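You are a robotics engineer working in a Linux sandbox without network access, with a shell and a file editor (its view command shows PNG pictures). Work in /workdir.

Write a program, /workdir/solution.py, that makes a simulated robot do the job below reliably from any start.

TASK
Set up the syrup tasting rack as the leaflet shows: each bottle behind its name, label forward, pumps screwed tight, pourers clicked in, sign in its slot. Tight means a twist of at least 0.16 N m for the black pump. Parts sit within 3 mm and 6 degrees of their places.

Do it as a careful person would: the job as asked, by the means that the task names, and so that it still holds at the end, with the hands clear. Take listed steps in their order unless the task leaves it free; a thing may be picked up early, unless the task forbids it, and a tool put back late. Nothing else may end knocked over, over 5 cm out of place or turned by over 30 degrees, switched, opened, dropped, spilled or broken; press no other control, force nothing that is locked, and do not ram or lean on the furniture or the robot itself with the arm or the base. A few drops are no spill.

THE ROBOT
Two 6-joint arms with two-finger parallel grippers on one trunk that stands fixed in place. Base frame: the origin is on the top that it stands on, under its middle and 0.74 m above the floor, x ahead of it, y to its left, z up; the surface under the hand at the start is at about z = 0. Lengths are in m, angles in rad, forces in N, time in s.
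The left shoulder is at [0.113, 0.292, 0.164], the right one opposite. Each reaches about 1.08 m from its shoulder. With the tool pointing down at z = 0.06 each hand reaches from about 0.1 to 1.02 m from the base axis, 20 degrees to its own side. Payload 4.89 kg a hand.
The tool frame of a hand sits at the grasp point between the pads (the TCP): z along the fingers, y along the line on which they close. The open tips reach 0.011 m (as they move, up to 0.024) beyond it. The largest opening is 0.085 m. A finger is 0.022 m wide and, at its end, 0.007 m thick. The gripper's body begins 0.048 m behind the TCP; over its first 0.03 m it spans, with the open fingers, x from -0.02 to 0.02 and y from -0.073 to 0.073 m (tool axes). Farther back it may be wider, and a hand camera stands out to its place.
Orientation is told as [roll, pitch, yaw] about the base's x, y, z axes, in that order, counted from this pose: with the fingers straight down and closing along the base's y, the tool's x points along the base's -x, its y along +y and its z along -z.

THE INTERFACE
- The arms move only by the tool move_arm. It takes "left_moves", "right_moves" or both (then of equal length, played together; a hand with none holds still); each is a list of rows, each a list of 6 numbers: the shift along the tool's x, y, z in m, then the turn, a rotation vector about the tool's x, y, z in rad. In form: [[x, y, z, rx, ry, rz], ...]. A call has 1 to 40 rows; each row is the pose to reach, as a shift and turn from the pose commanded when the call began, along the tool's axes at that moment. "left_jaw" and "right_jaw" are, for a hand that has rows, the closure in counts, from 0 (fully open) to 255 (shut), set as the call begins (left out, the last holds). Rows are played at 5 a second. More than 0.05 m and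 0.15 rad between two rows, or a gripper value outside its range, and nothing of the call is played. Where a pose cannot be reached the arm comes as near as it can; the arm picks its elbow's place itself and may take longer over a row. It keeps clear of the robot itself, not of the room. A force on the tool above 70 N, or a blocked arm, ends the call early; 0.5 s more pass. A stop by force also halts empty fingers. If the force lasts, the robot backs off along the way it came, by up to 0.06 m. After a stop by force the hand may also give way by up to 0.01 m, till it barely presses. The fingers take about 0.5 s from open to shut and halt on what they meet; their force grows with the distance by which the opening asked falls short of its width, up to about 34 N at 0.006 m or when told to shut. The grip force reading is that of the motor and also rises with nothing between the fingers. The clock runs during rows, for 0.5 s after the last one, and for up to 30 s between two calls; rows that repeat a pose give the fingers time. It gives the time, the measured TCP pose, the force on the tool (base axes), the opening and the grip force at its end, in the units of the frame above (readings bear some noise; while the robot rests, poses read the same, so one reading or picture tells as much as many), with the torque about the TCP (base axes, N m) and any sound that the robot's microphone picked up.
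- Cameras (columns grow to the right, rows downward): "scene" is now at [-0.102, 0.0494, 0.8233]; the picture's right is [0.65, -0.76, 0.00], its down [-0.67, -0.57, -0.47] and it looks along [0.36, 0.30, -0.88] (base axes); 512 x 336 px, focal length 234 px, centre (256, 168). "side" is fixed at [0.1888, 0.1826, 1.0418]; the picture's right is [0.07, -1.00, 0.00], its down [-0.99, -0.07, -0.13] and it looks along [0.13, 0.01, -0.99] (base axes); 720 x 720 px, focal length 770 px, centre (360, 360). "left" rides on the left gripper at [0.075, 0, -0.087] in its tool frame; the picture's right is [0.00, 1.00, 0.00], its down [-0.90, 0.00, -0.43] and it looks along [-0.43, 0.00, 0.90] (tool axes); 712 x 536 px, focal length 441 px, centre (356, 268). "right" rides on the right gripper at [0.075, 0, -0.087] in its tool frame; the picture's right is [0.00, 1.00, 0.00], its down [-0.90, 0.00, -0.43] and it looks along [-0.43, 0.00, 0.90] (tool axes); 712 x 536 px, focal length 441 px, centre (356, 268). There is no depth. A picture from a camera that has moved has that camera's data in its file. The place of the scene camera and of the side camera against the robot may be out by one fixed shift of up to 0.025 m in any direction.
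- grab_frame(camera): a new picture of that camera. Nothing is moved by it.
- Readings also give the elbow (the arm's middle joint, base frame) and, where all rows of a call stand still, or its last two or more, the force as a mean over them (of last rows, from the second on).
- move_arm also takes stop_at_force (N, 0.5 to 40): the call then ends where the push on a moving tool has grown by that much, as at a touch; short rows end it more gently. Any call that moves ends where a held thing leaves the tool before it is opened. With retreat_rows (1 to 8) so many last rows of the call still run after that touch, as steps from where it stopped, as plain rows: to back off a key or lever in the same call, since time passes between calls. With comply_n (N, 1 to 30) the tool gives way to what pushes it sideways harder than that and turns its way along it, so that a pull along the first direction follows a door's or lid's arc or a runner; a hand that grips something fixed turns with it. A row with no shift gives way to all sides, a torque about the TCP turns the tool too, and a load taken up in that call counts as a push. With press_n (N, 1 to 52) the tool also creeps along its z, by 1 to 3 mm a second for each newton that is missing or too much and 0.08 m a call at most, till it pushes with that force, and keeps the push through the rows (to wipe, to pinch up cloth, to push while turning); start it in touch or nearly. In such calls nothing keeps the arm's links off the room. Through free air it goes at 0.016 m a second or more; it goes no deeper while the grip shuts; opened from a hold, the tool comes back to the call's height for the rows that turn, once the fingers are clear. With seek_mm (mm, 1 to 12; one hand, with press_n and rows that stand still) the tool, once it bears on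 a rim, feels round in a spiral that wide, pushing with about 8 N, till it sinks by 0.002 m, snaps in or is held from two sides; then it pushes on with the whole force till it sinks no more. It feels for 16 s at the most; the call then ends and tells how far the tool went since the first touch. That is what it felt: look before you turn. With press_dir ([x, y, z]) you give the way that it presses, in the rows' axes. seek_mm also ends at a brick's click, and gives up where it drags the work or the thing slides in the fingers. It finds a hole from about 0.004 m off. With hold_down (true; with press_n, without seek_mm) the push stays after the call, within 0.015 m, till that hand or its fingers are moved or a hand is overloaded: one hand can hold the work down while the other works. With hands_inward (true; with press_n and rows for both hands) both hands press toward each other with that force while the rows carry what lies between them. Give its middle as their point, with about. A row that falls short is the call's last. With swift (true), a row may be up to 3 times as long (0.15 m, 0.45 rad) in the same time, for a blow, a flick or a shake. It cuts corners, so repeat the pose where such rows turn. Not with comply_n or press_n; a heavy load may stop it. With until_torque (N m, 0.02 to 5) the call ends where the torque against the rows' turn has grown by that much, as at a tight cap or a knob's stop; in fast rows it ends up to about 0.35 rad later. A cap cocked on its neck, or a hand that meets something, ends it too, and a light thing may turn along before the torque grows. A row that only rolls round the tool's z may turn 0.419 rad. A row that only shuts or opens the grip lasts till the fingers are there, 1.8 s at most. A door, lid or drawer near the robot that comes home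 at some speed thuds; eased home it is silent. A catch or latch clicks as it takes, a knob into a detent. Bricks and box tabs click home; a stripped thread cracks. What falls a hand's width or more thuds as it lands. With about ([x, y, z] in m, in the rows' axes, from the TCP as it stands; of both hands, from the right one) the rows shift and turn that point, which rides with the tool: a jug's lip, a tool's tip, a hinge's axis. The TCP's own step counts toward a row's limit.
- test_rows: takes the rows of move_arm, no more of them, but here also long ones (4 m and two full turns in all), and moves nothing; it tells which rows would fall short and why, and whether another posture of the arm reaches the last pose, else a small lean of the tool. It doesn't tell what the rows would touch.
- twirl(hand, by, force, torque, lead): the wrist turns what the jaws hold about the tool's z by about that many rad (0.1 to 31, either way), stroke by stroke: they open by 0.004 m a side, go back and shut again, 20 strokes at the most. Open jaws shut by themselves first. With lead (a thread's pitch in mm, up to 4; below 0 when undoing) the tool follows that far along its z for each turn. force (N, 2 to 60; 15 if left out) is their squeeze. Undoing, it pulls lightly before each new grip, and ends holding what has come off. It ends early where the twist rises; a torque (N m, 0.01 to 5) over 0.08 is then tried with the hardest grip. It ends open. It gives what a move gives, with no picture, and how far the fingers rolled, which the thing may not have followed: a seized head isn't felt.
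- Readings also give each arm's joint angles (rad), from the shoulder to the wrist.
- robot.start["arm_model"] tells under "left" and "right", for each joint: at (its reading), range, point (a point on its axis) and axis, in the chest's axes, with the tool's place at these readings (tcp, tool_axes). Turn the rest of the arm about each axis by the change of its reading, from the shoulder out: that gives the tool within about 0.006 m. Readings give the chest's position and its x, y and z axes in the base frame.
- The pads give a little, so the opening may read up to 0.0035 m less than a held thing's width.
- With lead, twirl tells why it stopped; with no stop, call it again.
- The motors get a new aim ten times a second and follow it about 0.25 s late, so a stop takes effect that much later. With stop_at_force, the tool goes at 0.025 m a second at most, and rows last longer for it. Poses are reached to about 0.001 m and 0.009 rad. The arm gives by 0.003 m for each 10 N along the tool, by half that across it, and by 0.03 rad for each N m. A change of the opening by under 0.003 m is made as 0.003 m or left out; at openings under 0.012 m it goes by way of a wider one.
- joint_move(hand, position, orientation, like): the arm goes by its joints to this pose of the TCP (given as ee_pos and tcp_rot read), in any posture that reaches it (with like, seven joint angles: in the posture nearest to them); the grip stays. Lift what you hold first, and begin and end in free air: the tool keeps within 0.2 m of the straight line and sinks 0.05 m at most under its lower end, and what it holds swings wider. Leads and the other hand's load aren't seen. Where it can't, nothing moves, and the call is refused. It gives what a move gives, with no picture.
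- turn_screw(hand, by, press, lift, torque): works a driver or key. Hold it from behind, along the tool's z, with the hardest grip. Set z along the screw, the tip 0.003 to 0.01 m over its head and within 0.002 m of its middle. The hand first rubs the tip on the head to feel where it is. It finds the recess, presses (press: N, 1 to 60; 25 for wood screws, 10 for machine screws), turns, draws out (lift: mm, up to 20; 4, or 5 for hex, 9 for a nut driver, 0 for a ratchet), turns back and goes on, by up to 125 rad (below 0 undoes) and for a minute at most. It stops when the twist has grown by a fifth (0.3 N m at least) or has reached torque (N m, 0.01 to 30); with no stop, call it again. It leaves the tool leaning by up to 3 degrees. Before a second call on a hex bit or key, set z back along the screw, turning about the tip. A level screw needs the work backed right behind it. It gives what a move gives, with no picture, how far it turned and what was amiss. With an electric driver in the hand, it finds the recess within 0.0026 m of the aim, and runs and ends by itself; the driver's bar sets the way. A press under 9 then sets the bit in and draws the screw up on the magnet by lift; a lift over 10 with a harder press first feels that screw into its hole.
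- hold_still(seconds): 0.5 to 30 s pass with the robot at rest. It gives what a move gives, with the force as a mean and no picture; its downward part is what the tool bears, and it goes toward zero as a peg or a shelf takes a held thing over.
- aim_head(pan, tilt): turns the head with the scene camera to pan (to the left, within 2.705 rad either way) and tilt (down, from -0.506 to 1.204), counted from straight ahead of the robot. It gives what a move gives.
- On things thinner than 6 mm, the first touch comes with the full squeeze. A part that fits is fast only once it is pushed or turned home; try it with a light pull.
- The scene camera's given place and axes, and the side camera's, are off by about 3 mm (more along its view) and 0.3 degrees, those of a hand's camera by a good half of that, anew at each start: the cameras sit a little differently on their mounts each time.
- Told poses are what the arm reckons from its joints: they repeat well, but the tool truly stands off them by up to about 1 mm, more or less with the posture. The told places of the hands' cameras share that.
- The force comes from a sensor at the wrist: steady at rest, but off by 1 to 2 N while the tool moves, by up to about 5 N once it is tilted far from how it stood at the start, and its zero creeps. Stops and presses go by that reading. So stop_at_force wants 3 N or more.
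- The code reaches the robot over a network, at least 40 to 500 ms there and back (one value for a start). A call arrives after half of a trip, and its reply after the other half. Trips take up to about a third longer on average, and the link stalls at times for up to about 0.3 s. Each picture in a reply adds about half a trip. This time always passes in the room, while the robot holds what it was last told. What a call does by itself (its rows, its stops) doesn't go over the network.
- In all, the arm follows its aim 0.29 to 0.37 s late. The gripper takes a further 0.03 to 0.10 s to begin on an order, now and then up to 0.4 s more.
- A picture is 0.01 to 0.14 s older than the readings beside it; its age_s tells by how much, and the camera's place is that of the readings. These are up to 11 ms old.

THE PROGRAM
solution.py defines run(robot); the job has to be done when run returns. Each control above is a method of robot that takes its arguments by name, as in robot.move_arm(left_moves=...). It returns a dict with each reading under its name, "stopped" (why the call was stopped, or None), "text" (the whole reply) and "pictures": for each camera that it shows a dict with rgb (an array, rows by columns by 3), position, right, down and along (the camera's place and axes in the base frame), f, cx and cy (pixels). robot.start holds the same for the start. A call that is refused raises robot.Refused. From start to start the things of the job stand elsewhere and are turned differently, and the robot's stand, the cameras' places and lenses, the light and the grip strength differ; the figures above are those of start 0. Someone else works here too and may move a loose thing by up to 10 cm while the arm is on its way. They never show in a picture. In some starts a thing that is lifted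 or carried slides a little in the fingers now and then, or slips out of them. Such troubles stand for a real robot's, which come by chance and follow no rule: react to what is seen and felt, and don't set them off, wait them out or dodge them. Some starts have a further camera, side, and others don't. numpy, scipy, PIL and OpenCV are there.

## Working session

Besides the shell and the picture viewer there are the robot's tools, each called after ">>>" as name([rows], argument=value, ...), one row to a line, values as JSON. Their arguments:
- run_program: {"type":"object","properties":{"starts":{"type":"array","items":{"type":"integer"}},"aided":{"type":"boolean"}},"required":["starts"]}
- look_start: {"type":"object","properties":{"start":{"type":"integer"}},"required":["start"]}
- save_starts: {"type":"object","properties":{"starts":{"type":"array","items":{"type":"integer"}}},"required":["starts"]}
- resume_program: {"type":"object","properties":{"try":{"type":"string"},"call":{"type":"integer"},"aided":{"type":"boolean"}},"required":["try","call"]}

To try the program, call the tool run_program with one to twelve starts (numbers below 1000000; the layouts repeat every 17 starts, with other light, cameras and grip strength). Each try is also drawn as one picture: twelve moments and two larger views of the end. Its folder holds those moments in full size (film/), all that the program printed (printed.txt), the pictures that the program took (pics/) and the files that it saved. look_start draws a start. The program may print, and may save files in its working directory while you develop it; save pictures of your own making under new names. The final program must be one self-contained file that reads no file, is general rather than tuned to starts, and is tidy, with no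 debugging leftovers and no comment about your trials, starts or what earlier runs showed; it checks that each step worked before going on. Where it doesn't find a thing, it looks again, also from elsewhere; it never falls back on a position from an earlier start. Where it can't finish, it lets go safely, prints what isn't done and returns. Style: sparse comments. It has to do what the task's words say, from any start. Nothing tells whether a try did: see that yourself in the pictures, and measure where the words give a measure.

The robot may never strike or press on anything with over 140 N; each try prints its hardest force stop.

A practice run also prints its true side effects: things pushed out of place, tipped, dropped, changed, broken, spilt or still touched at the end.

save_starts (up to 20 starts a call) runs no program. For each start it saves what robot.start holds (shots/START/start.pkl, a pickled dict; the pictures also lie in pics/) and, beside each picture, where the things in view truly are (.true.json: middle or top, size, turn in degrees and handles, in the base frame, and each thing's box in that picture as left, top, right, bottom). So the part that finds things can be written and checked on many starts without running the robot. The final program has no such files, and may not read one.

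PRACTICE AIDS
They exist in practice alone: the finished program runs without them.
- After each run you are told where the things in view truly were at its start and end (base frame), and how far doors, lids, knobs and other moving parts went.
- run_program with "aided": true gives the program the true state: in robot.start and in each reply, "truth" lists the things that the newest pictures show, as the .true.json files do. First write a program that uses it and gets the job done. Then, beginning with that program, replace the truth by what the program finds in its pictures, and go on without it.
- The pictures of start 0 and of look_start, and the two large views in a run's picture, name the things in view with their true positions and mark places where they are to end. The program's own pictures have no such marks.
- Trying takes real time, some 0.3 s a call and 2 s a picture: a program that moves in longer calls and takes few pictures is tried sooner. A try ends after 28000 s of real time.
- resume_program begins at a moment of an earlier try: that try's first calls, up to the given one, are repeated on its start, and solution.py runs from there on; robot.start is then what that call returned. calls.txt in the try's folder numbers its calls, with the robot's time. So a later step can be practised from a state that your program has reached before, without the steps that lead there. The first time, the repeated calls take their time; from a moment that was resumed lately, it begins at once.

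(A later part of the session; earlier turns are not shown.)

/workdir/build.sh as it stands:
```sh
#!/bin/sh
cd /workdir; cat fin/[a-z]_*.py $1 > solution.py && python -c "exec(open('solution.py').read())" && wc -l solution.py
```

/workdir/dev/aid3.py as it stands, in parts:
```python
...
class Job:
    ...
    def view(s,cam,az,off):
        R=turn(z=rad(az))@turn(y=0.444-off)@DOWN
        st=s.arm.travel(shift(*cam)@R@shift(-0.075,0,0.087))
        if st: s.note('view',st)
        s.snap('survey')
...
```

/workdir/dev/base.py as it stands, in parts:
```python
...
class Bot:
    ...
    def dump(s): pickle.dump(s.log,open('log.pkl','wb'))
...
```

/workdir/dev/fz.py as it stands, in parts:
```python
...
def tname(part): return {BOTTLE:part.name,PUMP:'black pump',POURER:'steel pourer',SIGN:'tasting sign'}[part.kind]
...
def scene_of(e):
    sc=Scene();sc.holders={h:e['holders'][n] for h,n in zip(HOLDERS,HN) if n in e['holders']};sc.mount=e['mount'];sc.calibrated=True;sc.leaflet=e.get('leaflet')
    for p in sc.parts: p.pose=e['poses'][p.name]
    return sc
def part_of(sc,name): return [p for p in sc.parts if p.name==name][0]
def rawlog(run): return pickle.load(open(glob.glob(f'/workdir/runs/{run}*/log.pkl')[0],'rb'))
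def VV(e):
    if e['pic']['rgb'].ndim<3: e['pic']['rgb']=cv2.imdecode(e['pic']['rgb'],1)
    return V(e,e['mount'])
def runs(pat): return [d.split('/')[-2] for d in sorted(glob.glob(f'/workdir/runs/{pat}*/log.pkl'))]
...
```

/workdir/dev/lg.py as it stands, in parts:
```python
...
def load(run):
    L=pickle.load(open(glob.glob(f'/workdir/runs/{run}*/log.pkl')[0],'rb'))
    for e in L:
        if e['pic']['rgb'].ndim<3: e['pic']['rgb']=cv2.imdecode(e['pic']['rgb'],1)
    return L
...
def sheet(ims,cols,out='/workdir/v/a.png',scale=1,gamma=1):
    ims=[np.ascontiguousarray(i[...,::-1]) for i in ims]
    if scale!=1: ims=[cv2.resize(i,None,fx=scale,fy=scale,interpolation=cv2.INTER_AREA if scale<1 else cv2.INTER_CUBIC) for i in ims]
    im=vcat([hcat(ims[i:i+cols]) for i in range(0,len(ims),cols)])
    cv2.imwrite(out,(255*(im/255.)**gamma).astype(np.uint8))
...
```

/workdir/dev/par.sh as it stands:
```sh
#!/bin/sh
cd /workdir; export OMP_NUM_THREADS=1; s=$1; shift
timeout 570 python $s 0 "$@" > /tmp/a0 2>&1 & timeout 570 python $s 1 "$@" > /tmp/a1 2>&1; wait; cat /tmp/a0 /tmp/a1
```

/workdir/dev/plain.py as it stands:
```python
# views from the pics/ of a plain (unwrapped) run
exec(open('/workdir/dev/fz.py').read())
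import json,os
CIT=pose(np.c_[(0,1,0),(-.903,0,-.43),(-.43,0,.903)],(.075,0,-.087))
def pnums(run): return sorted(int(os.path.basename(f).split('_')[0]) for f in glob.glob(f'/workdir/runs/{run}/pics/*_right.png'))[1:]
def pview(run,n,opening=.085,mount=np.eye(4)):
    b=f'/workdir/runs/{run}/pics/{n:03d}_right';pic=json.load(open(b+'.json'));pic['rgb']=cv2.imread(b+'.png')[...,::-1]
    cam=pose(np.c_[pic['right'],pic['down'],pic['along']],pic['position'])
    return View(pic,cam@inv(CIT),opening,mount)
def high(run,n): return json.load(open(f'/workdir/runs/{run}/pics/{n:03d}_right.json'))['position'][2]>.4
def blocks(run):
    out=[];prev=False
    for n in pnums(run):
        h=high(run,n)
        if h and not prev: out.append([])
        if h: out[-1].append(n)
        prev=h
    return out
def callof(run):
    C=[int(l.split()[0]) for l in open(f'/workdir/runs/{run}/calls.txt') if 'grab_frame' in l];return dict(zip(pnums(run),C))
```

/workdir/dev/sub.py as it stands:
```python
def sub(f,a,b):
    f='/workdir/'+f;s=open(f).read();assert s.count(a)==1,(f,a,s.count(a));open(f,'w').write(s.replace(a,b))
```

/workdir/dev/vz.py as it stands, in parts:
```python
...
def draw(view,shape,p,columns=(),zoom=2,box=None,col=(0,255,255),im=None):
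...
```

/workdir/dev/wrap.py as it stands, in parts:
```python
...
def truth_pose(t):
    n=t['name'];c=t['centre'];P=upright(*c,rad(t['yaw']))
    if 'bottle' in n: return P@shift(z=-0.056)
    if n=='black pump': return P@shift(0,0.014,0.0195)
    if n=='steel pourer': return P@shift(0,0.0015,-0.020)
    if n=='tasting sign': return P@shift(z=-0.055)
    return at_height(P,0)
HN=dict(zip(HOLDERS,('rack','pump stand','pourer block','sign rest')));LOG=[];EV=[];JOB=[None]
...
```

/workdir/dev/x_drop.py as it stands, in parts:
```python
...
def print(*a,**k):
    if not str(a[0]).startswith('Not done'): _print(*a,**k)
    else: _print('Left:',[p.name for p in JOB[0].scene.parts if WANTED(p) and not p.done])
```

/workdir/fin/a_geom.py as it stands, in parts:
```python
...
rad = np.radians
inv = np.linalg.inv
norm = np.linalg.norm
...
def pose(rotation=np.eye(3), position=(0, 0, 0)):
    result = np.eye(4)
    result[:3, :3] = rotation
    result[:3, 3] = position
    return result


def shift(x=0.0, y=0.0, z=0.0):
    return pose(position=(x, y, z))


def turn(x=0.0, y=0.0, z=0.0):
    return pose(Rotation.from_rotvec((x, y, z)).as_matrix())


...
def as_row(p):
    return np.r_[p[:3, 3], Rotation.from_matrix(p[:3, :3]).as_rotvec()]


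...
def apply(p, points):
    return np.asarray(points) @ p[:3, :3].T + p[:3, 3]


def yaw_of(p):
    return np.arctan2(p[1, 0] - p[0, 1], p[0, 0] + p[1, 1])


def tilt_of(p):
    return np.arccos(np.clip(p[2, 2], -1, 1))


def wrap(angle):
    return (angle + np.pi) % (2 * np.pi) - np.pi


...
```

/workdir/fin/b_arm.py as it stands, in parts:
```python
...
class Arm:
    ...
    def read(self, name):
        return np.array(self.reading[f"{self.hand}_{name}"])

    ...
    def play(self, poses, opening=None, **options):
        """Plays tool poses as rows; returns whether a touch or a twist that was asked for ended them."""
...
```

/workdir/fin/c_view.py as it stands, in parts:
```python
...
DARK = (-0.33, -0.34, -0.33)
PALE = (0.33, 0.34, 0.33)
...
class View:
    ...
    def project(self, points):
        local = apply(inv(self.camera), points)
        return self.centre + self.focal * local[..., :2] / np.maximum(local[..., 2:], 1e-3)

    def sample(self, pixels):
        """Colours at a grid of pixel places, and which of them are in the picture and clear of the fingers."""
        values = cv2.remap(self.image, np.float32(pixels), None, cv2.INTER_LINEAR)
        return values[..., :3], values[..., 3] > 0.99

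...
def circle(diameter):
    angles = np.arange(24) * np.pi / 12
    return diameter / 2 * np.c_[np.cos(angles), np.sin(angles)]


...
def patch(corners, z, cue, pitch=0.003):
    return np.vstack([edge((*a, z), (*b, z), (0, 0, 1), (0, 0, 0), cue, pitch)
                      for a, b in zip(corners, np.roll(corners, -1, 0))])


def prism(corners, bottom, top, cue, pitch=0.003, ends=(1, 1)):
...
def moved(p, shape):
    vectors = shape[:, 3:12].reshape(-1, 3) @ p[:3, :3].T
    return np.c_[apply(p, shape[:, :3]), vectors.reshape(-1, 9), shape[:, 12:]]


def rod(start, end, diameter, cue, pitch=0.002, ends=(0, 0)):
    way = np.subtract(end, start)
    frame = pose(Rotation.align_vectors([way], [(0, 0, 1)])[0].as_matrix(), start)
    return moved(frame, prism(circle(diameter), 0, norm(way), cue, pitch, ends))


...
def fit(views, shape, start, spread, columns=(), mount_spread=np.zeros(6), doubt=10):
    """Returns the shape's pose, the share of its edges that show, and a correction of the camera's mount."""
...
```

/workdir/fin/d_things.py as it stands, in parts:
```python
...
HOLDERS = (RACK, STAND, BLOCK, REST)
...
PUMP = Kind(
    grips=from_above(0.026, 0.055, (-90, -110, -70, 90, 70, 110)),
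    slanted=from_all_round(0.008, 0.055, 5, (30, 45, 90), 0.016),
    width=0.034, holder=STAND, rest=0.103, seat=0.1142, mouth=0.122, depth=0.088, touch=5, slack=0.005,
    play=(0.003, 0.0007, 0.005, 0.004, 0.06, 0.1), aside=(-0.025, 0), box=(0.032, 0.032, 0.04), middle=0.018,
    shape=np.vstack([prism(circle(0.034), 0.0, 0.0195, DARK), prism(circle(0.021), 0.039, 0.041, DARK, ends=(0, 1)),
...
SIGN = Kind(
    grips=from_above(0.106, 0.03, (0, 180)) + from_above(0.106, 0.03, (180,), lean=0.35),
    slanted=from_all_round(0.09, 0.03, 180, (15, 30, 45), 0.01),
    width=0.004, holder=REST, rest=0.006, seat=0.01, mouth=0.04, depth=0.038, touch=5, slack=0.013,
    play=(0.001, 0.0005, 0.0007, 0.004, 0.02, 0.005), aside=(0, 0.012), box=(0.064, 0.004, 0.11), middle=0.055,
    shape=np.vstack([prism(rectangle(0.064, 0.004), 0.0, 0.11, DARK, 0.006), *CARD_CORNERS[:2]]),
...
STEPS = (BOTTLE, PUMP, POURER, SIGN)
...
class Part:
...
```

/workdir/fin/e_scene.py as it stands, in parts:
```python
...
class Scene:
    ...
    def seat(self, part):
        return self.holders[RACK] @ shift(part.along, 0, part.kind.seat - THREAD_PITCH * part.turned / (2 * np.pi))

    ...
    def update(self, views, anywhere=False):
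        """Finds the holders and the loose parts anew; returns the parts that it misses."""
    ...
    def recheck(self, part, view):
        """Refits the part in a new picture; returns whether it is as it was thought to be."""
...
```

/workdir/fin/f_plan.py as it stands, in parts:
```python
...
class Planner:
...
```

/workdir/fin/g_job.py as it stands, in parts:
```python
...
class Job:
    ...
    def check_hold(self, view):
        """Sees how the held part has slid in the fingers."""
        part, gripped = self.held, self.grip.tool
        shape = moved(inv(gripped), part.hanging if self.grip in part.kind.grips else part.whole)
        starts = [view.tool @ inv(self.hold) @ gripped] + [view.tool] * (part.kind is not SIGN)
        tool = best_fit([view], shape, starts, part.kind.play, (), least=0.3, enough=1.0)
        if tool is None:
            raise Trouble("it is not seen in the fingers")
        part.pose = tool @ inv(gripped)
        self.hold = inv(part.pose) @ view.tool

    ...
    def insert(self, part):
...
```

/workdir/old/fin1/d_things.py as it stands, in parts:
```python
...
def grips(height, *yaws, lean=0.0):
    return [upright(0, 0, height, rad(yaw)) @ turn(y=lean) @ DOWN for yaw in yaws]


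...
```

```bash
cd /workdir && cat > dev/mk_holds.py <<'EOF'
exec(open('/workdir/dev/fz.py').read())
H=[]
for r in runs('029')+runs('03'):
    L=rawlog(r)
    for i,e in enumerate(L):
        if e['tag']=='insert' and L[i-1]['tag']!='insert' and e['truth']:
            H.append((r,i,e))
print(len(H));pickle.dump(H,open('/workdir/cache/holds2.pkl','wb'))
EOF
python dev/mk_holds.py; ls -la cache/holds2.pkl; grep -n "def tp" -A6 dev/surv.py;  grep -n "def e3" -A3 dev/surv.py dev/vz.py
cat > dev/t_hold2.py <<'EOF'
exec(open('/workdir/dev/fz.py').read())
H=pickle.load(open('/workdir/cache/holds2.pkl','rb'));out=[]
for n,(r,i,e) in enumerate(H):
    if n%2!=int(sys.argv[1]): continue
    sc=scene_of(e);part=part_of(sc,e['held']);v=VV(dict(e,pic=dict(e['pic'])));g=e['grip']
    T=[t for t in e['truth'] if tname(part) in t['name']]
    if not T: continue
    P=v.tool@inv(g);t=min(T,key=lambda t:norm(truth_pose(t)[:3,3]-P[:3,3]));Q=truth_pose(t)
    if norm(Q[:3,3]-P[:3,3])>.03: continue
    shape=moved(inv(g),part.hanging);res=[]
    for z in (0,-.007,.007,-.014,.014):
        tool,sh,_=fit([v],shape,v.tool@shift(z=z),part.kind.play,())
        p=tool@inv(g);res.append((sh,(inv(v.tool)[:3,:3]@(p[:3,3]-Q[:3,3]))*1000,as_row(inv(v.tool)@tool)))
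    out.append((r,i,part.name,STEPS.index(part.kind),(inv(v.tool)[:3,:3]@(Q[:3,3]-P[:3,3]))*1000,res))
pickle.dump(out,open(f'/tmp/h{sys.argv[1]}.pkl','wb'))
EOF
dev/par.sh dev/t_hold2.py
cat > dev/t_hold3.py <<'EOF'
import pickle,numpy as np
np.set_printoptions(precision=1,suppress=True,linewidth=170)
O=pickle.load(open('/tmp/h0.pkl','rb'))+pickle.load(open('/tmp/h1.pkl','rb'))
for k in range(4):
    A=[o for o in O if o[3]==k];print('kind',k,len(A))
    for name,f in (('single',lambda R:R[0]),('multi',lambda R:max(R,key=lambda r:r[0])),('pen.02',lambda R:max(R,key=lambda r:r[0]-2*abs(r[2][2]))),('pen.05',lambda R:max(R,key=lambda r:r[0]-5*abs(r[2][2])))):
        E=np.array([f(o[5])[1] for o in A]);print('  ',name,'mean',E.mean(0),'sd',E.std(0),'max',abs(E).max(0),'n|x|>2',(abs(E[:,0])>2).sum(),'n|z|>4',(abs(E[:,2])>4).sum())
for o in O:
    if abs(o[4][2])>6.5 or abs(o[5][0][1][0])>2.5: print(o[0][:3],o[0][-3:],o[2],'true',o[4],' '.join('%.2f(%.0f,%.0f)'%(s,e[0],e[2]) for s,e,_ in o[5]))
EOF
python dev/t_hold3.py
```

```text
400
-rw-r--r-- 1 agent agent 188970160 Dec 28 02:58 cache/holds2.pkl
dev/surv.py:18:def e3(P,T,mod=360):
dev/surv.py-19-    d=err(P,T);return np.array([d[0],d[1],(np.degrees(yaw_of(P)-yaw_of(T))+mod/2)%mod-mod/2])
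dev/surv.py-20-def nearest(e,name): 
dev/surv.py-21-    c=tp(e,name);return min(c,key=lambda P:norm(P[:3,3]-e['tool'][:3,3])) if c else None
kind 0 241
   single mean [-0.1 -0.   0.8] sd [0.6 0.6 0.9] max [2.5 1.6 6. ] n|x|>2 1 n|z|>4 4
   multi mean [-0.1 -0.   0.8] sd [0.6 0.6 0.6] max [2.5 1.6 4.2] n|x|>2 1 n|z|>4 1
   pen.02 mean [-0.1 -0.   0.7] sd [0.6 0.6 0.6] max [2.6 1.6 3.6] n|x|>2 1 n|z|>4 0
   pen.05 mean [-0.  -0.   0.6] sd [0.6 0.6 0.6] max [2.7 1.6 3.6] n|x|>2 1 n|z|>4 0
kind 1 71
   single mean [ 0.   0.4 -0.1] sd [0.8 0.6 0.6] max [2.  2.5 2.4] n|x|>2 0 n|z|>4 0
   multi mean [ 0.   0.4 -0.1] sd [0.8 0.6 0.7] max [1.8 2.5 3. ] n|x|>2 0 n|z|>4 0
   pen.02 mean [ 0.   0.4 -0.1] sd [0.7 0.6 0.7] max [1.8 2.5 3. ] n|x|>2 0 n|z|>4 0
   pen.05 mean [ 0.   0.4 -0.1] sd [0.7 0.6 0.7] max [1.8 2.5 3. ] n|x|>2 0 n|z|>4 0
kind 2 59
   single mean [0.4 0.1 0.4] sd [1.8 0.5 3.8] max [10.1  1.6 19.6] n|x|>2 2 n|z|>4 3
   multi mean [ 0.2  0.1 -0.4] sd [1.3 0.5 1.7] max [6.8 1.2 7.6] n|x|>2 3 n|z|>4 2
   pen.02 mean [ 0.3  0.1 -0.3] sd [1.3 0.5 1.4] max [6.8 1.2 7.5] n|x|>2 2 n|z|>4 1
   pen.05 mean [ 0.2  0.1 -0.2] sd [1.3 0.5 1.4] max [6.8 1.2 7.5] n|x|>2 2 n|z|>4 1
kind 3 29
   single mean [0.4 0.2 0.4] sd [5.2 0.5 1.8] max [16.3  1.   5.6] n|x|>2 3 n|z|>4 3
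   multi mean [ 0.4  0.1 -3.3] sd [5.2 0.5 7.2] max [23.8  1.  17. ] n|x|>2 10 n|z|>4 11
   pen.02 mean [ 0.1  0.1 -1.9] sd [5.1 0.5 6.3] max [23.8  1.  17. ] n|x|>2 7 n|z|>4 8
   pen.05 mean [-0.1  0.1 -1. ] sd [5.1 0.5 5.4] max [23.8  1.  17. ] n|x|>2 5 n|z|>4 6
030 155 caramel true [-1.8  0.1  0.6] 0.71(3,0) 0.71(3,-0) 0.71(2,1) 0.70(3,-0) 0.68(2,4)
031 162 mint true [ 0.3 -0.4  7.4] 0.79(-1,1) 0.79(-1,1) 0.79(-1,1) 0.67(1,-7) 0.79(-1,1)
032 178 sign true [-9.3  0.  -2.8] 0.22(16,5) 0.61(2,-6) 0.22(13,11) 0.66(5,-12) 0.69(11,17)
038 209 mango true [ 1.  -0.1  8.2] 0.85(-1,1) 0.85(-1,1) 0.85(-1,1) 0.85(-1,0) 0.85(-1,1)
039 226 mint true [-0.3 -0.2  9. ] 0.75(-0,1) 0.75(-0,1) 0.75(-0,1) 0.60(2,-9) 0.75(-0,1)
032 178 sign true [-9.3  0.2 -3.4] 0.22(16,6) 0.62(2,-6) 0.20(14,12) 0.74(5,-12) 0.68(12,18)
032 179 caramel true [ 0.4 -0.8 13.3] 0.65(1,-6) 0.65(1,-6) 0.73(-0,2) 0.65(1,-7) 0.73(-0,2)
033 183 sign true [20.5 -0.5 -1.3] 0.42(-16,2) 0.43(-17,-5) 0.38(-25,7) 0.49(-24,-13) 0.30(-22,15)
033 184 blueberry true [-1.2  0.2  6.8] 0.81(0,0) 0.81(0,0) 0.81(0,1) 0.65(2,-8) 0.81(0,1)
034 189 mint pourer true [ -1.9  -0.3 -16. ] 0.36(1,13) 0.49(2,6) 0.23(2,22) 0.55(2,1) 0.18(4,32)
034 192 mint pourer true [ -9.4   1.7 -15.6] 0.32(10,15) 0.40(7,7) 0.32(10,23) 0.34(11,3) 0.25(10,28)
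034 196 mint pourer true [ -7.1  -0.5 -18.5] 0.18(7,20) 0.22(6,9) 0.18(5,24) 0.58(4,1) 0.26(9,37)
039 220 caramel true [-0.3 -0.6 10.2] 0.71(1,2) 0.57(3,-7) 0.71(1,2) 0.58(2,-6) 0.70(0,2)
039 222 blueberry true [ 1.1 -0.1  6.6] 0.81(-1,1) 0.66(1,-6) 0.81(-1,1) 0.67(1,-7) 0.81(-1,1)
039 225 rose true [-0.3 -0.9  9.2] 0.85(-1,1) 0.70(1,-6) 0.85(-1,1) 0.71(1,-6) 0.85(-1,1)
```

```bash
cd /workdir && python - <<'EOF'
exec(open('dev/sub.py').read())
sub('fin/g_job.py','''        starts = [view.tool @ inv(self.hold) @ gripped] + [view.tool] * (part.kind is not SIGN)
''','''        slides = () if part.kind is SIGN else (0, -0.012, 0.012)
        starts = [view.tool @ inv(self.hold) @ gripped] + [view.tool @ shift(z=slide) for slide in slides]
''')
EOF
cat > dev/t_207.py <<'EOF'
exec(open('/workdir/dev/plain.py').read())
run='035_start207';B=blocks(run);sc=Scene();sc.update([pview(run,n) for n in B[0]])
for p in sc.parts[:5]: p.pose=sc.seat(p)
part=sc.parts[5];print(part.pose[:3,3]*1000)
for n in (222,225): print(sc.recheck(part,pview(run,n,.055,sc.mount)),part.pose[:3,3]*1000)
e=dict(holders={n:sc.holders[h] for h,n in zip(HOLDERS,HN)},mount=sc.mount,leaflet=sc.leaflet,poses={p.name:p.pose for p in sc.parts})
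open('/workdir/dev/x_207.py','w').write('\nE=pickle.loads(%r)\n'%pickle.dumps({k:({a:b.tolist() for a,b in v.items()} if isinstance(v,dict) else v.tolist()) for k,v in e.items()})+'''
def work(s):
    sc=s.scene;sc.holders={h:np.array(E['holders'][n]) for h,n in HN.items()};sc.mount=np.array(E['mount']);sc.calibrated=True;sc.leaflet=np.array(E['leaflet'])
    for p in sc.parts: p.pose=np.array(E['poses'][p.name])
    s.planner=Planner(sc);part=sc.parts[5];s.held=part;s.grip=PUMP.grips[0];s.hold=s.grip.tool;s.source=part.pose;CUR[0]=part.name
    s.carry_height=lambda:.24
    try: s.insert(part)
    except Trouble as t: print(t)
    for e in LOG:
        t=min((t for t in e['truth'] if t['name']=='black pump'),key=lambda t:norm(np.array(t['centre'])-e['tool'][:3,3]));print(t['yaw'],t['tilt'],apply(inv(e['tool']),t['centre'])*1000,t.get('up'),list(t))
    print('\\n'.join(EV))
Job.work=work
def judge(r): pass
''')
EOF
python dev/t_207.py; ./build.sh "dev/wrap.py dev/x_207.py"
```

```text
[301.  -18.8 103. ]
True [300.7 -18.5 103. ]
True [301.2 -18.6 103. ]
1488 solution.py
```

>>> resume_program(try="035_start207", call=201, aided=true)

```text
start 207: the program ran to its end; ended at 362 s after 50 calls; force stops 0; side effects: syrup pump2 is still touched; picture: runs/040_start207/film.png
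truly, at the start (base frame, m): tasting rack middle [0.2, 0.259, 0.02], turned -132.0 degrees; rose sample bottle middle [0.42, 0.262, 0.056], turned -152.0 degrees; mint sample bottle middle [0.475, 0.137, 0.056], turned 107.0 degrees; mango sample bottle middle [0.347, 0.225, 0.056], turned -130.0 degrees; blueberry sample bottle middle [0.471, 0.347, 0.056], turned -141.0 degrees; caramel sample bottle middle [0.561, 0.268, 0.056], turned -138.0 degrees; tasting sign middle [0.171, 0.009, 0.061], turned -148.0 degrees; black pump middle [0.413, 0.061, 0.084], turned 42.0 degrees; black pump middle [0.362, 0.016, 0.084], turned 42.0 degrees; black pump middle [0.311, -0.029, 0.084], turned 42.0 degrees; steel pourer middle [0.28, 0.14, 0.045], turned -131.0 degrees; steel pourer middle [0.237, 0.091, 0.045], turned -131.0 degrees; pump stand middle [0.353, 0.027, 0.052], turned -48.0 degrees; leaflet middle [0.614, 0.005, 0.133], turned -143.0 degrees; pourer block middle [0.26, 0.115, 0.013], turned -131.0 degrees; sign rest middle [0.171, 0.009, 0.013], turned -148.0 degrees
truly, at the end (base frame, m): tasting rack middle [0.2, 0.259, 0.02], turned -132.0 degrees; rose sample bottle middle [0.32, 0.393, 0.066], turned -132.0 degrees; mint sample bottle middle [0.271, 0.34, 0.066], turned -132.0 degrees; mango sample bottle middle [0.223, 0.286, 0.066], turned -132.0 degrees; blueberry sample bottle middle [0.176, 0.233, 0.066], turned -132.0 degrees; caramel sample bottle middle [0.128, 0.18, 0.066], turned -132.0 degrees; tasting sign middle [0.171, 0.009, 0.061], turned -148.0 degrees; black pump middle [0.413, 0.061, 0.084], turned 42.0 degrees; black pump middle [0.362, 0.016, 0.084], turned 42.0 degrees; black pump middle [0.315, 0.4, 0.159], turned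 -129.0 degrees; steel pourer middle [0.28, 0.14, 0.045], turned -131.0 degrees; steel pourer middle [0.237, 0.091, 0.045], turned -131.0 degrees; pourer block middle [0.26, 0.115, 0.013], turned -131.0 degrees; pump stand middle [0.353, 0.027, 0.052], turned -48.0 degrees
5. ] pic 0
 317.9 rack [-0.8  0.9  0. ]
 319.0    call 7 move_arm stopped in row 3 (right hand): the force on the tool changed by as muc [] [318.9 393.2 216.1] [-0.6, 0.1, 1.4]
 320.2 lower False [ 0.4  0.3 89.1 -0.1  0.   0.3]
 323.0 hold [  0.9  -0.2 -13.5   0.   -1.8   1.7] [-0.1 -1.9  4.2 -1.9  6. ] pic 1
 323.0 rack [-0. -0.  0.]
 324.1    call 13 move_arm stopped in row 3 (right hand): the force on the tool changed by as muc [] [318.3 394.3 216.1] [-0.7, -0.1, 1.4]
 325.4 lower False [ 0.  -0.5 89.4 -0.2 -0.1 -0.2]
 328.1 hold [  1.3  -0.2 -14.    0.   -3.1   1.9] [ 0.6 -2.7  4.  -1.7  6. ] pic 2
 328.1 rack [ 0.2 -0.2  0. ]
 329.2    call 19 move_arm stopped in row 3 (right hand): the force on the tool changed by as muc [] [317.7 392.8 216.1] [-0.5, 1.3, 0.6]
 330.4 lower False [ 0.   0.4 89.9 -0.   0.2  0.1]
 333.2 hold [  1.6  -0.2 -14.1  -0.   -3.6   1.9] [ 0.3 -3.5  4.4 -1.6  7. ] pic 3
 333.2 rack [-0.1  0.1  0. ]
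 334.3    call 25 move_arm stopped in row 2 (right hand): the force on the tool changed by as muc [] [318.8 395.4 215.8] [0.0, -0.1, 0.8]
 335.4 lower False [ 0.  -0.4 89.8  0.   0.2 -0.1]
 338.3 hold [  2.2  -0.5 -14.6   0.   -4.2   2. ] [ 0.1 -2.7  4.7 -1.8  8. ] pic 4
 338.3 rack [-0.3  0.3  0. ]
 339.4    call 31 move_arm stopped in row 7 (right hand): the force on the tool changed by as muc [] [319.9 392.5 190.3] [0.5, 0.1, -0.6]
 341.7 lower False [ 0.1  0.6 64.8  0.3  0.1 -0.1]
 344.6 hold [  2.   -0.4 -14.7   0.   -2.2   0.3] [ 0.5 -4.9  5.8 -0.7 13. ] pic 5
 344.6 rack [0.1 0.1 0. ]
 345.8    call 37 move_arm stopped in row 7 (right hand): the force on the tool changed by as muc [] [316.6 395.3 190.1] [0.2, -0.8, -0.6]
 348.0 lower False [ 0.3  0.5 64.7  0.2 -0.1 -0. ]
 351.0 hold [  0.4  -0.4 -14.1   0.1   1.   12.2] [  0.5  -6.6   5.2 -12.6  14. ] pic 6
 351.0 rack [ 0.1 -0.  -0. ]
 352.5    call 43 move_arm stopped in row 7 (right hand): the force on the tool changed by as muc [] [317.  391.8 188.5] [0.3, -0.9, 0.2]
 354.8 lower False [-0.1  0.1 62.4 -0.1  0.1 -0.1]
 357.8 hold [ -1.2  -0.2 -13.    0.1   4.6   2.7] [ 0.  -6.6  3.7 -2.8 13. ] pic 7
 357.8 rack [-0.1 -0.3 -0. ]
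 359.1    call 49 move_arm stopped in row 7 (right hand): the force on the tool changed by as muc [] [321.7 395.1 190.1] [-0.1, -1.2, -0.2]
 361.4 lower False [-0.1  1.  62.9  0.2 -0.   0.2]
Not done: rose, mint, mango, blueberry, caramel, rose pump, mango pump, caramel pump, mint pourer, blueberry pourer, sign
t 362.2 calls 50 pics 8 failed lowers 8
```

```bash
cd /workdir && head -12 runs/040_start207/printed.txt | cut -c1-200; cat > dev/t_207b.py <<'EOF'
exec(open('/workdir/dev/fz.py').read())
L=rawlog('040_start207');ims=[]
g=PUMP.grips[0].tool
for i in (0,4,6):
    e=L[i];v=VV(e);part=Part('p',PUMP,0);shape=moved(inv(g),part.hanging)
    R=[fit([v],shape,v.tool@shift(z=z),PUMP.play,())[:2] for z in (0,-.012)];t,sh=max(R,key=lambda r:r[1]);print(sh)
    im=draw(v,shape,t,zoom=2);ims.append(im[400:1072,520:900])
sheet(ims,3,gamma=.6)
EOF
python dev/t_207b.py
```

```text
it does not go in
-131.0 5 [-12.6   0.3  35.8] None ['name', 'centre', 'size', 'yaw', 'tilt', 'foot_top_z']
-130.0 6 [-12.5   0.2  35.9] None ['name', 'centre', 'size', 'yaw', 'tilt', 'foot_top_z']
-130.0 6 [-12.   -0.5  35.2] None ['name', 'centre', 'size', 'yaw', 'tilt', 'foot_top_z']
-130.0 7 [-11.5  -0.1  35.2] None ['name', 'centre', 'size', 'yaw', 'tilt', 'foot_top_z']
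-130.0 8 [-12.2  -0.2  34.9] None ['name', 'centre', 'size', 'yaw', 'tilt', 'foot_top_z']
-129.0 13 [-9.4 -0.2 36.1] None ['name', 'centre', 'size', 'yaw', 'tilt', 'foot_top_z']
-131.0 14 [-7.1 -0.5 36.5] None ['name', 'centre', 'size', 'yaw', 'tilt', 'foot_top_z']
-119.0 13 [-6.  -0.3 36.2] None ['name', 'centre', 'size', 'yaw', 'tilt', 'foot_top_z']
 317.9 hold [  0.5  -0.2 -13.2   0.   -1.7   1.5] [ 0.2 -1.4  3.4 -1.9  5. ] pic 0
 317.9 rack [-0.8  0.9  0. ]
 319.0    call 7 move_arm stopped in row 3 (right hand): the force on the tool changed by as muc [] [318.9 393.2 216.1] [-0.6, 0.1, 1.4]
0.6217946827374139
0.6566399023221923
0.6227097997661771
```

View /workdir/v/a.png

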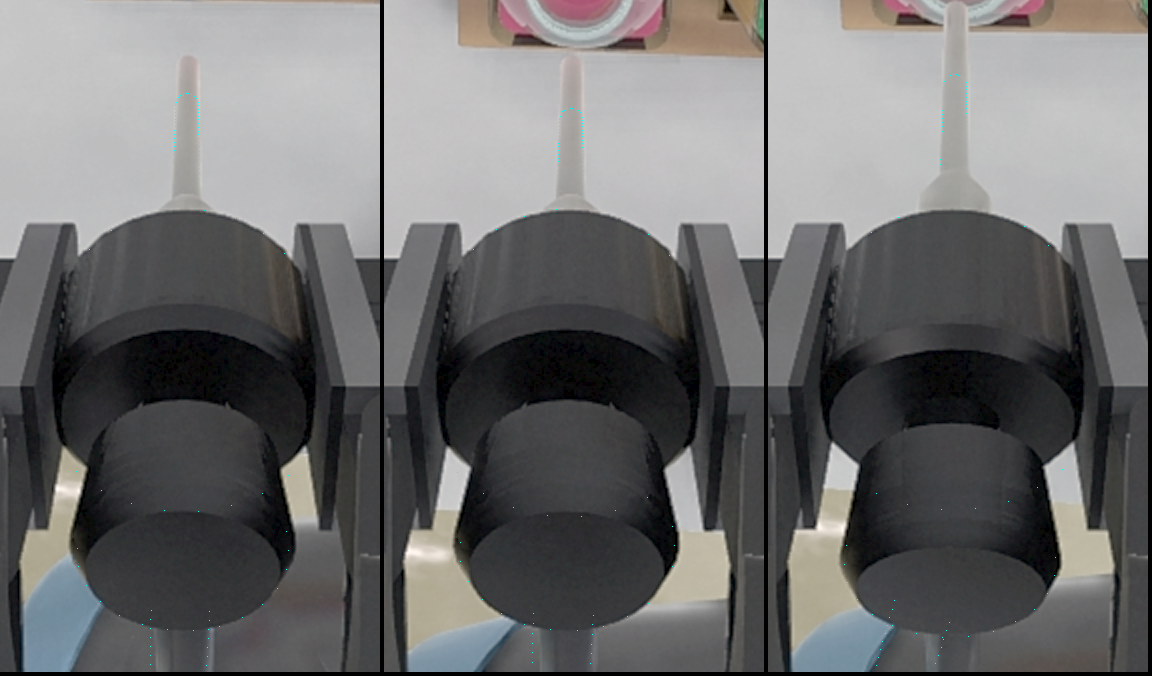

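```bash
cd /workdir
cat > dev/t_hold4.py <<'EOF'
exec(open('/workdir/dev/fz.py').read())
if not os.path.exists('/workdir/cache/pumps.pkl'):
    H=[h for h in pickle.load(open('/workdir/cache/holds2.pkl','rb')) if 'pump' in h[2]['held']]
    H+=[('040_start207',i,e) for i,e in enumerate(rawlog('040_start207'))]
    pickle.dump(H,open('/workdir/cache/pumps.pkl','wb'))
H=pickle.load(open('/workdir/cache/pumps.pkl','rb'))
part=Part('p',PUMP,0);END=rod((0,0,-.08),(0,0,-.079),.005,DARK,ends=(1,0))
def variants(v,g):
    for name,extra,tilts in (('z',0,(0,)),('zt',0,(0,-.1,.1)),('zt+tip',2,(0,-.1,.1)),('z+tip',2,(0,)),('zt2+tip',2,(0,-.1,.1,-.2,.2))):
        shape=moved(inv(g),np.vstack([part.hanging]+[END]*extra))
        R=[fit([v],shape,v.tool@shift(z=z)@turn(y=t),PUMP.play,())[:2] for z in (0,-.012,.012) for t in tilts];t,sh=max(R,key=lambda r:r[1])
        yield name,t@inv(g),sh
out=[]
for n,(r,i,e) in enumerate(H):
    if n%2!=int(sys.argv[1]): continue
    v=VV(dict(e,pic=dict(e['pic'])));g=e['grip'];P=v.tool@inv(g)
    t=min((t for t in e['truth'] if t['name']=='black pump'),key=lambda t:norm(np.array(t['centre'])-P[:3,3]))
    row=[]
    for name,p,sh in variants(v,g):
        c=inv(v.tool)[:3,:3]@(apply(p,(0,-.014,-.0195))-t['centre'])*1000;row.append((name,sh,c,np.degrees(tilt_of(p))))
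    out.append((r,i,t['tilt'],row))
pickle.dump(out,open(f'/tmp/h{sys.argv[1]}.pkl','wb'))
EOF
cat > dev/t_hold5.py <<'EOF'
import pickle,numpy as np
np.set_printoptions(precision=1,suppress=True,linewidth=170)
O=sorted(pickle.load(open('/tmp/h0.pkl','rb'))+pickle.load(open('/tmp/h1.pkl','rb')),key=lambda o:o[:2])
for k in range(len(O[0][3])):
    A=[o for o in O if o[0][:3]!='040'];E=np.array([o[3][k][2] for o in A]);T=np.array([o[3][k][3]-o[2] for o in A])
    print(O[0][3][k][0],'mean',E.mean(0),'sd',E.std(0),'max',abs(E).max(0),'tilt rms %.1f max %.1f'%(np.sqrt((T**2).mean()),abs(T).max()))
for o in O:
    if o[0][:3]=='040' or o[2]>2 or any(abs(r[2][0])>2.6 for r in o[3]): print(o[0][:3],o[0][-3:],'tilt',o[2],' '.join('%.2f(x%.0f z%.0f t%.0f)'%(s,c[0],c[2],t) for _,s,c,t in o[3]))
EOF
python dev/t_hold4.py 9; dev/par.sh dev/t_hold4.py; python dev/t_hold5.py
```

```text
z mean [-0.1  0.1 -0.2] sd [0.6 0.5 0.6] max [1.5 1.4 2.3] tilt rms 0.7 max 3.7
zt mean [-0.3  0.1 -0.1] sd [1.2 0.5 2.1] max [ 6.1  1.4 13.1] tilt rms 1.0 max 5.7
zt+tip mean [-0.2  0.1  0.1] sd [1.  0.5 1.4] max [5.3 1.4 8.9] tilt rms 0.5 max 0.9
z+tip mean [-0.1  0.1 -0. ] sd [0.9 0.5 1.2] max [5.3 1.4 8.9] tilt rms 0.6 max 3.2
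zt2+tip mean [-0.2  0.1  0.1] sd [1.  0.5 1.4] max [5.3 1.4 8.9] tilt rms 0.5 max 0.9
029 149 tilt 6 0.73(x-0 z-1 t6) 0.73(x-0 z-1 t6) 0.77(x-0 z-1 t6) 0.76(x-0 z-1 t6) 0.77(x-0 z-1 t6)
029 151 tilt 4 0.72(x-1 z-2 t0) 0.74(x-1 z-1 t3) 0.74(x-1 z-0 t3) 0.71(x-2 z-3 t1) 0.74(x-1 z-0 t3)
031 161 tilt 4 0.79(x-0 z-1 t3) 0.79(x-0 z-1 t3) 0.82(x-0 z-1 t3) 0.82(x-0 z-1 t3) 0.82(x-0 z-1 t3)
032 170 tilt 0 0.59(x-2 z0 t0) 0.62(x-6 z6 t2) 0.63(x-5 z9 t0) 0.63(x-5 z9 t0) 0.63(x-5 z9 t0)
032 171 tilt 3 0.66(x0 z0 t3) 0.66(x0 z0 t3) 0.72(x0 z0 t3) 0.72(x0 z0 t3) 0.72(x0 z0 t3)
032 172 tilt 3 0.77(x-0 z1 t2) 0.77(x-0 z0 t2) 0.81(x-0 z1 t2) 0.81(x-0 z1 t2) 0.81(x-0 z1 t2)
032 174 tilt 5 0.74(x1 z0 t6) 0.75(x1 z1 t6) 0.78(x1 z1 t6) 0.78(x1 z1 t6) 0.78(x1 z1 t6)
032 175 tilt 3 0.76(x-1 z1 t3) 0.77(x-1 z1 t3) 0.80(x-1 z1 t3) 0.80(x-1 z1 t3) 0.80(x-1 z1 t3)
032 177 tilt 5 0.65(x-1 z0 t5) 0.65(x-5 z6 t5) 0.69(x-5 z6 t5) 0.69(x-1 z0 t5) 0.69(x-5 z6 t5)
032 178 tilt 0 0.68(x-1 z-0 t0) 0.69(x-5 z4 t1) 0.75(x-1 z-0 t0) 0.75(x-1 z-0 t0) 0.75(x-1 z-0 t0)
032 179 tilt 3 0.80(x0 z-1 t3) 0.80(x0 z-1 t3) 0.83(x0 z-1 t3) 0.83(x0 z-1 t3) 0.83(x0 z-1 t3)
033 183 tilt 6 0.73(x-0 z0 t6) 0.73(x-0 z0 t6) 0.78(x-1 z0 t6) 0.78(x-1 z0 t6) 0.78(x-1 z0 t6)
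040 207 tilt 5 0.62(x-2 z-4 t3) 0.66(x-3 z-7 t6) 0.64(x-2 z-6 t5) 0.62(x-2 z-4 t2) 0.65(x-3 z-8 t8)
040 207 tilt 6 0.62(x-2 z-4 t1) 0.66(x-2 z-7 t4) 0.63(x-2 z-4 t1) 0.63(x-2 z-4 t1) 0.65(x-3 z-8 t6)
040 207 tilt 6 0.63(x-3 z-3 t1) 0.65(x-3 z-6 t3) 0.63(x-3 z-5 t3) 0.63(x-3 z-3 t1) 0.66(x-3 z-6 t3)
040 207 tilt 7 0.63(x-3 z-4 t1) 0.67(x-4 z-6 t3) 0.63(x-4 z-5 t2) 0.63(x-3 z-3 t1) 0.65(x-4 z-7 t4)
040 207 tilt 8 0.66(x-3 z-5 t2) 0.68(x-3 z-6 t3) 0.63(x-3 z-5 t2) 0.62(x-2 z-3 t2) 0.66(x-3 z-6 t3)
040 207 tilt 13 0.61(x-4 z-4 t4) 0.64(x-4 z-6 t2) 0.62(x-4 z-6 t2) 0.61(x-4 z-4 t4) 0.63(x-5 z-7 t2)
040 207 tilt 14 0.62(x-5 z-5 t3) 0.62(x-6 z-6 t1) 0.61(x-6 z-5 t2) 0.59(x-5 z-4 t5) 0.61(x-6 z-5 t2)
040 207 tilt 13 0.57(x-5 z-3 t3) 0.58(x-6 z-4 t1) 0.58(x-5 z-2 t4) 0.58(x-5 z-2 t4) 0.58(x-5 z-2 t4)
```

```bash
cd /workdir && cat > dev/t_207b.py <<'EOF'
exec(open('/workdir/dev/fz.py').read())
H=pickle.load(open('/workdir/cache/pumps.pkl','rb'));ims=[];part=Part('p',PUMP,0)
def true_pose(e,sign=1):
    P=e['tool']@inv(e['grip']);t=min((t for t in e['truth'] if t['name']=='black pump'),key=lambda t:norm(np.array(t['centre'])-P[:3,3]))
    R=turn(z=rad(t['yaw']))@turn(x=sign*rad(t['tilt']));return shift(*t['centre'])@R@shift(0,.014,.0195)
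if __name__=='__main__':
  for r,i,e in [h for h in H if h[0][:3]=='040'][:1]+[h for h in H if h[0]=='032_start170'][:1]+[h for h in H if h[0]=='029_start149' and max(t['tilt'] for t in h[2]['truth'])>4][:1]:
    v=VV(e);P=true_pose(e);print(as_row(inv(v.tool)@P@e['grip'])*(1e3,1e3,1e3,57,57,57))
    im=cv2.resize((np.clip(v.image[...,:3]*.8,0,1)**.5*255).astype(np.uint8),None,fx=2,fy=2,interpolation=cv2.INTER_CUBIC)
    s=moved(P,np.vstack([part.hanging,PUMP.more[:0]]));tc=v.camera[:3,3]-s[:,:3];l,rr=((s[:,k:k+3]*tc).sum(1)>0 for k in(6,9));uv=v.project(s[l!=rr][:,:3])
    for u in uv: cv2.circle(im,tuple(((u+.5)*2-.5).round().astype(int).tolist()),1,(255,0,0) if v.sample(u[None,None])[1][0,0] else (0,0,255),-1)
    ims.append(im[420:1072,530:890])
  sheet(ims,3)
EOF
python dev/t_207b.py
```

```text
[ -3.1  -1.  -10.8  -1.5   5.5  -0.5]
[ 1.   0.   0.3  0.  -0.2 -0.5]
[-7.5 -4.7 -0.6 -5.6  8.1 -0.2]
```

View /workdir/v/a.png

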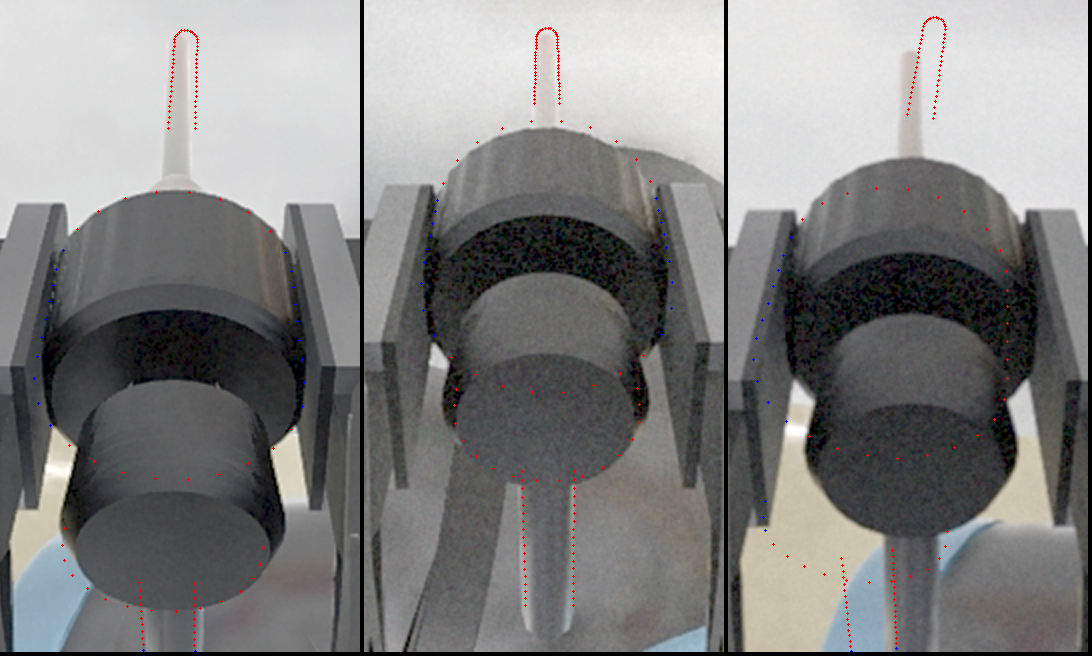

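```bash
cd /workdir && cat > dev/t_hold4.py <<'EOF'
exec(open('/workdir/dev/fz.py').read())
H=pickle.load(open('/workdir/cache/pumps.pkl','rb'))
part=Part('p',PUMP,0);END=rod((0,0,-.08),(0,0,-.079),.005,DARK,ends=(1,0))
HEAD=rod((0,0,.030),(0,0,.039),.0225,DARK,.001)
TOP=patch(circle(.031),.0205,DARK)[:,:];TOP=np.vstack([TOP[TOP[:,1]>.008]]*2)
NECK=patch(circle(.0225),.029,PALE);NECK=np.vstack([NECK[NECK[:,1]>.005]]*2)
DOME=prism(circle(.034),0,.001,DARK,ends=(1,0));DOME=DOME[DOME[:,1]>.005]
T3=(0,-.1,.1);T5=(0,-.08,.08,-.16,.16,.24)
VAR=[('old',[],.003,(0,),(0,)),('x1',[],.001,(0,-.008),T3),('x1+tip',[END]*2,.001,(0,-.008),T3),('x1+tip+head',[END]*2+[HEAD],.001,(0,-.008),T3),('all',[END]*2+[HEAD,TOP,NECK,DOME],.001,(0,-.008),T3),('all5',[END]*2+[HEAD,TOP,NECK,DOME],.001,(0,-.008),T5),('x.5',[END]*3+[HEAD,DOME],.0005,(0,-.008),T5)]
def true_pose(e):
    P=e['tool']@inv(e['grip']);t=min((t for t in e['truth'] if t['name']=='black pump'),key=lambda t:norm(np.array(t['centre'])-P[:3,3]))
    C=[]
    for th in rad(np.arange(-16,16,.25)):
        Q=e['tool']@turn(y=th)@inv(e['grip']);Q=turn(z=wrap(rad(t['yaw'])-yaw_of(Q))*0)@Q;Q=shift(*(t['centre']-apply(Q,(0,-.014,-.0195))))@Q
        C.append((abs(np.degrees(tilt_of(Q))-t['tilt'])+200*abs(apply(inv(e['tool'])@Q,(0,0,.01))[0]),th,Q))
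    return min(C,key=lambda c:c[0])[1:]
out=[]
for n,(r,i,e) in enumerate(H):
    if n%2!=int(sys.argv[1]): continue
    v=VV(dict(e,pic=dict(e['pic'])));g=e['grip'];th,Q=true_pose(e);row=[];I=inv(v.tool)
    for name,extra,sx,zs,ts in VAR:
        shape=moved(inv(g),np.vstack([part.hanging]+extra))
        R=[fit([v],shape,v.tool@shift(z=z+.016)@turn(y=t)@shift(z=-.016),(sx,)+PUMP.play[1:],())[:2] for z in zs for t in ts];t,sh=max(R,key=lambda r:r[1]);p=t@inv(g)
        d=lambda z:(apply(I@p,(0,0,z))-apply(I@Q,(0,0,z)))*1000
        row.append((name,sh,np.r_[d(-.08)[0],d(.01)[[0,2]]]))
    out.append((r,i,np.degrees(th),apply(I@Q,(0,0,.01))*1000-(0,0,16),row))
pickle.dump(out,open(f'/tmp/h{sys.argv[1]}.pkl','wb'))
EOF
cat > dev/t_hold5.py <<'EOF'
import pickle,numpy as np
np.set_printoptions(precision=1,suppress=True,linewidth=170)
O=sorted(pickle.load(open('/tmp/h0.pkl','rb'))+pickle.load(open('/tmp/h1.pkl','rb')),key=lambda o:o[:2])
for k in range(len(O[0][4])):
    A=[o for o in O if o[0][:3]!='040'];E=np.array([o[4][k][2] for o in A])
    print('%-12s'%O[0][4][k][0],'tipx,collar x,z mean',E.mean(0),'sd',E.std(0),'max',abs(E).max(0),'share min %.2f'%min(o[4][k][1] for o in A))
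for o in O:
    if o[0][:3]=='040' or any(abs(r[2][0])>3.5 for r in o[4]): print(o[0][:3],o[0][-3:],'t%.0f x%.0f z%.0f|'%(o[2],o[3][0],o[3][2]),' '.join('%.2f(%.0f,%.0f,%.0f)'%(s,*c) for _,s,c in o[4]))
EOF
dev/par.sh dev/t_hold4.py; python dev/t_hold5.py
```

```text
old          tipx,collar x,z mean [-0.5  0.1 -0.1] sd [1.3 0.7 0.6] max [5.5 2.  2.4] share min 0.53
x1           tipx,collar x,z mean [-0.4  0.   0.1] sd [1.4 0.8 0.8] max [5.1 3.5 4.9] share min 0.53
x1+tip       tipx,collar x,z mean [-0.4  0.1 -0. ] sd [1.3 0.7 0.5] max [5.2 2.1 1.5] share min 0.58
x1+tip+head  tipx,collar x,z mean [-0.2  0.6 -0.5] sd [1.3 0.7 0.6] max [5.3 2.6 1.7] share min 0.54
all          tipx,collar x,z mean [-0.3  0.5 -0.4] sd [1.3 0.7 0.5] max [5.2 2.1 1.6] share min 0.55
all5         tipx,collar x,z mean [-0.3  0.5 -0.4] sd [1.3 0.6 0.5] max [5.2 2.2 1.6] share min 0.55
x.5          tipx,collar x,z mean [-0.2  0.4 -0.4] sd [1.3 0.7 0.6] max [5.2 1.8 1.5] share min 0.55
029 151 t4 x1 z-5| 0.72(-5,1,-1) 0.74(-2,0,-0) 0.74(-2,-0,-0) 0.75(-1,0,-1) 0.71(-2,0,-1) 0.71(-2,0,-1) 0.75(-2,-0,-0)
032 170 t-0 x1 z0| 0.59(-2,-1,0) 0.59(-4,-3,5) 0.63(-2,-1,0) 0.61(-2,-1,-0) 0.60(-2,-1,-0) 0.60(-2,-1,-0) 0.63(-2,-1,-0)
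032 174 t-2 x1 z-3| 0.78(4,-1,-1) 0.78(4,-1,-1) 0.81(4,-1,-1) 0.81(4,-0,-2) 0.76(4,-1,-1) 0.76(4,-0,-1) 0.83(4,-1,-1)
036 209 t-2 x1 z-3| 0.63(2,0,-2) 0.66(5,-0,-1) 0.70(5,-1,-1) 0.70(5,-0,-2) 0.67(5,-0,-2) 0.67(5,-0,-2) 0.72(5,-0,-1)
036 209 t-2 x1 z-5| 0.78(4,-1,-0) 0.78(4,-1,-0) 0.82(4,-1,0) 0.83(5,-1,-1) 0.77(5,-1,-1) 0.77(5,-1,-1) 0.85(5,-0,-1)
040 207 t5 x-1 z-11| 0.49(-14,-4,8) 0.63(-12,2,-4) 0.63(-11,2,-3) 0.67(-7,1,-2) 0.62(-4,1,-1) 0.62(-4,1,-1) 0.69(-7,1,-2)
040 207 t5 x-1 z-11| 0.49(-12,-4,7) 0.62(-11,2,-4) 0.63(-11,2,-4) 0.66(-6,1,-2) 0.62(-4,0,-1) 0.62(-4,0,-1) 0.68(-6,1,-2)
040 207 t4 x-0 z-11| 0.49(-13,-5,7) 0.66(-13,1,-3) 0.64(-6,-0,-1) 0.67(-7,-0,-1) 0.63(-5,-1,-1) 0.62(-4,-1,-1) 0.69(-6,-0,-1)
040 207 t4 x0 z-11| 0.50(-13,-5,7) 0.66(-13,1,-3) 0.63(-13,1,-3) 0.66(-9,-1,-1) 0.62(-5,-1,-1) 0.62(-6,-1,-1) 0.68(-6,-1,-1)
040 207 t5 x-1 z-12| 0.50(-14,-4,7) 0.64(-13,2,-3) 0.62(-11,2,-2) 0.66(-9,0,-1) 0.61(-6,0,-1) 0.61(-4,0,-0) 0.68(-7,0,-1)
040 207 t10 x-1 z-11| 0.52(-16,-1,2) 0.63(-17,2,-3) 0.62(-12,1,-2) 0.66(-12,1,-1) 0.58(-12,1,-1) 0.58(-12,1,-1) 0.67(-12,1,-1)
040 207 t12 x0 z-11| 0.43(-16,-2,8) 0.62(-16,0,-2) 0.60(-10,-1,-1) 0.65(-10,-1,-1) 0.56(-10,-1,-1) 0.57(-7,-1,-0) 0.66(-11,-1,-1)
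040 207 t14 x0 z-12| 0.49(-17,-2,2) 0.58(-20,1,-3) 0.57(-13,-0,-1) 0.60(-13,-0,-1) 0.54(-13,-0,-1) 0.55(-7,-1,-0) 0.62(-13,-0,-1)
```

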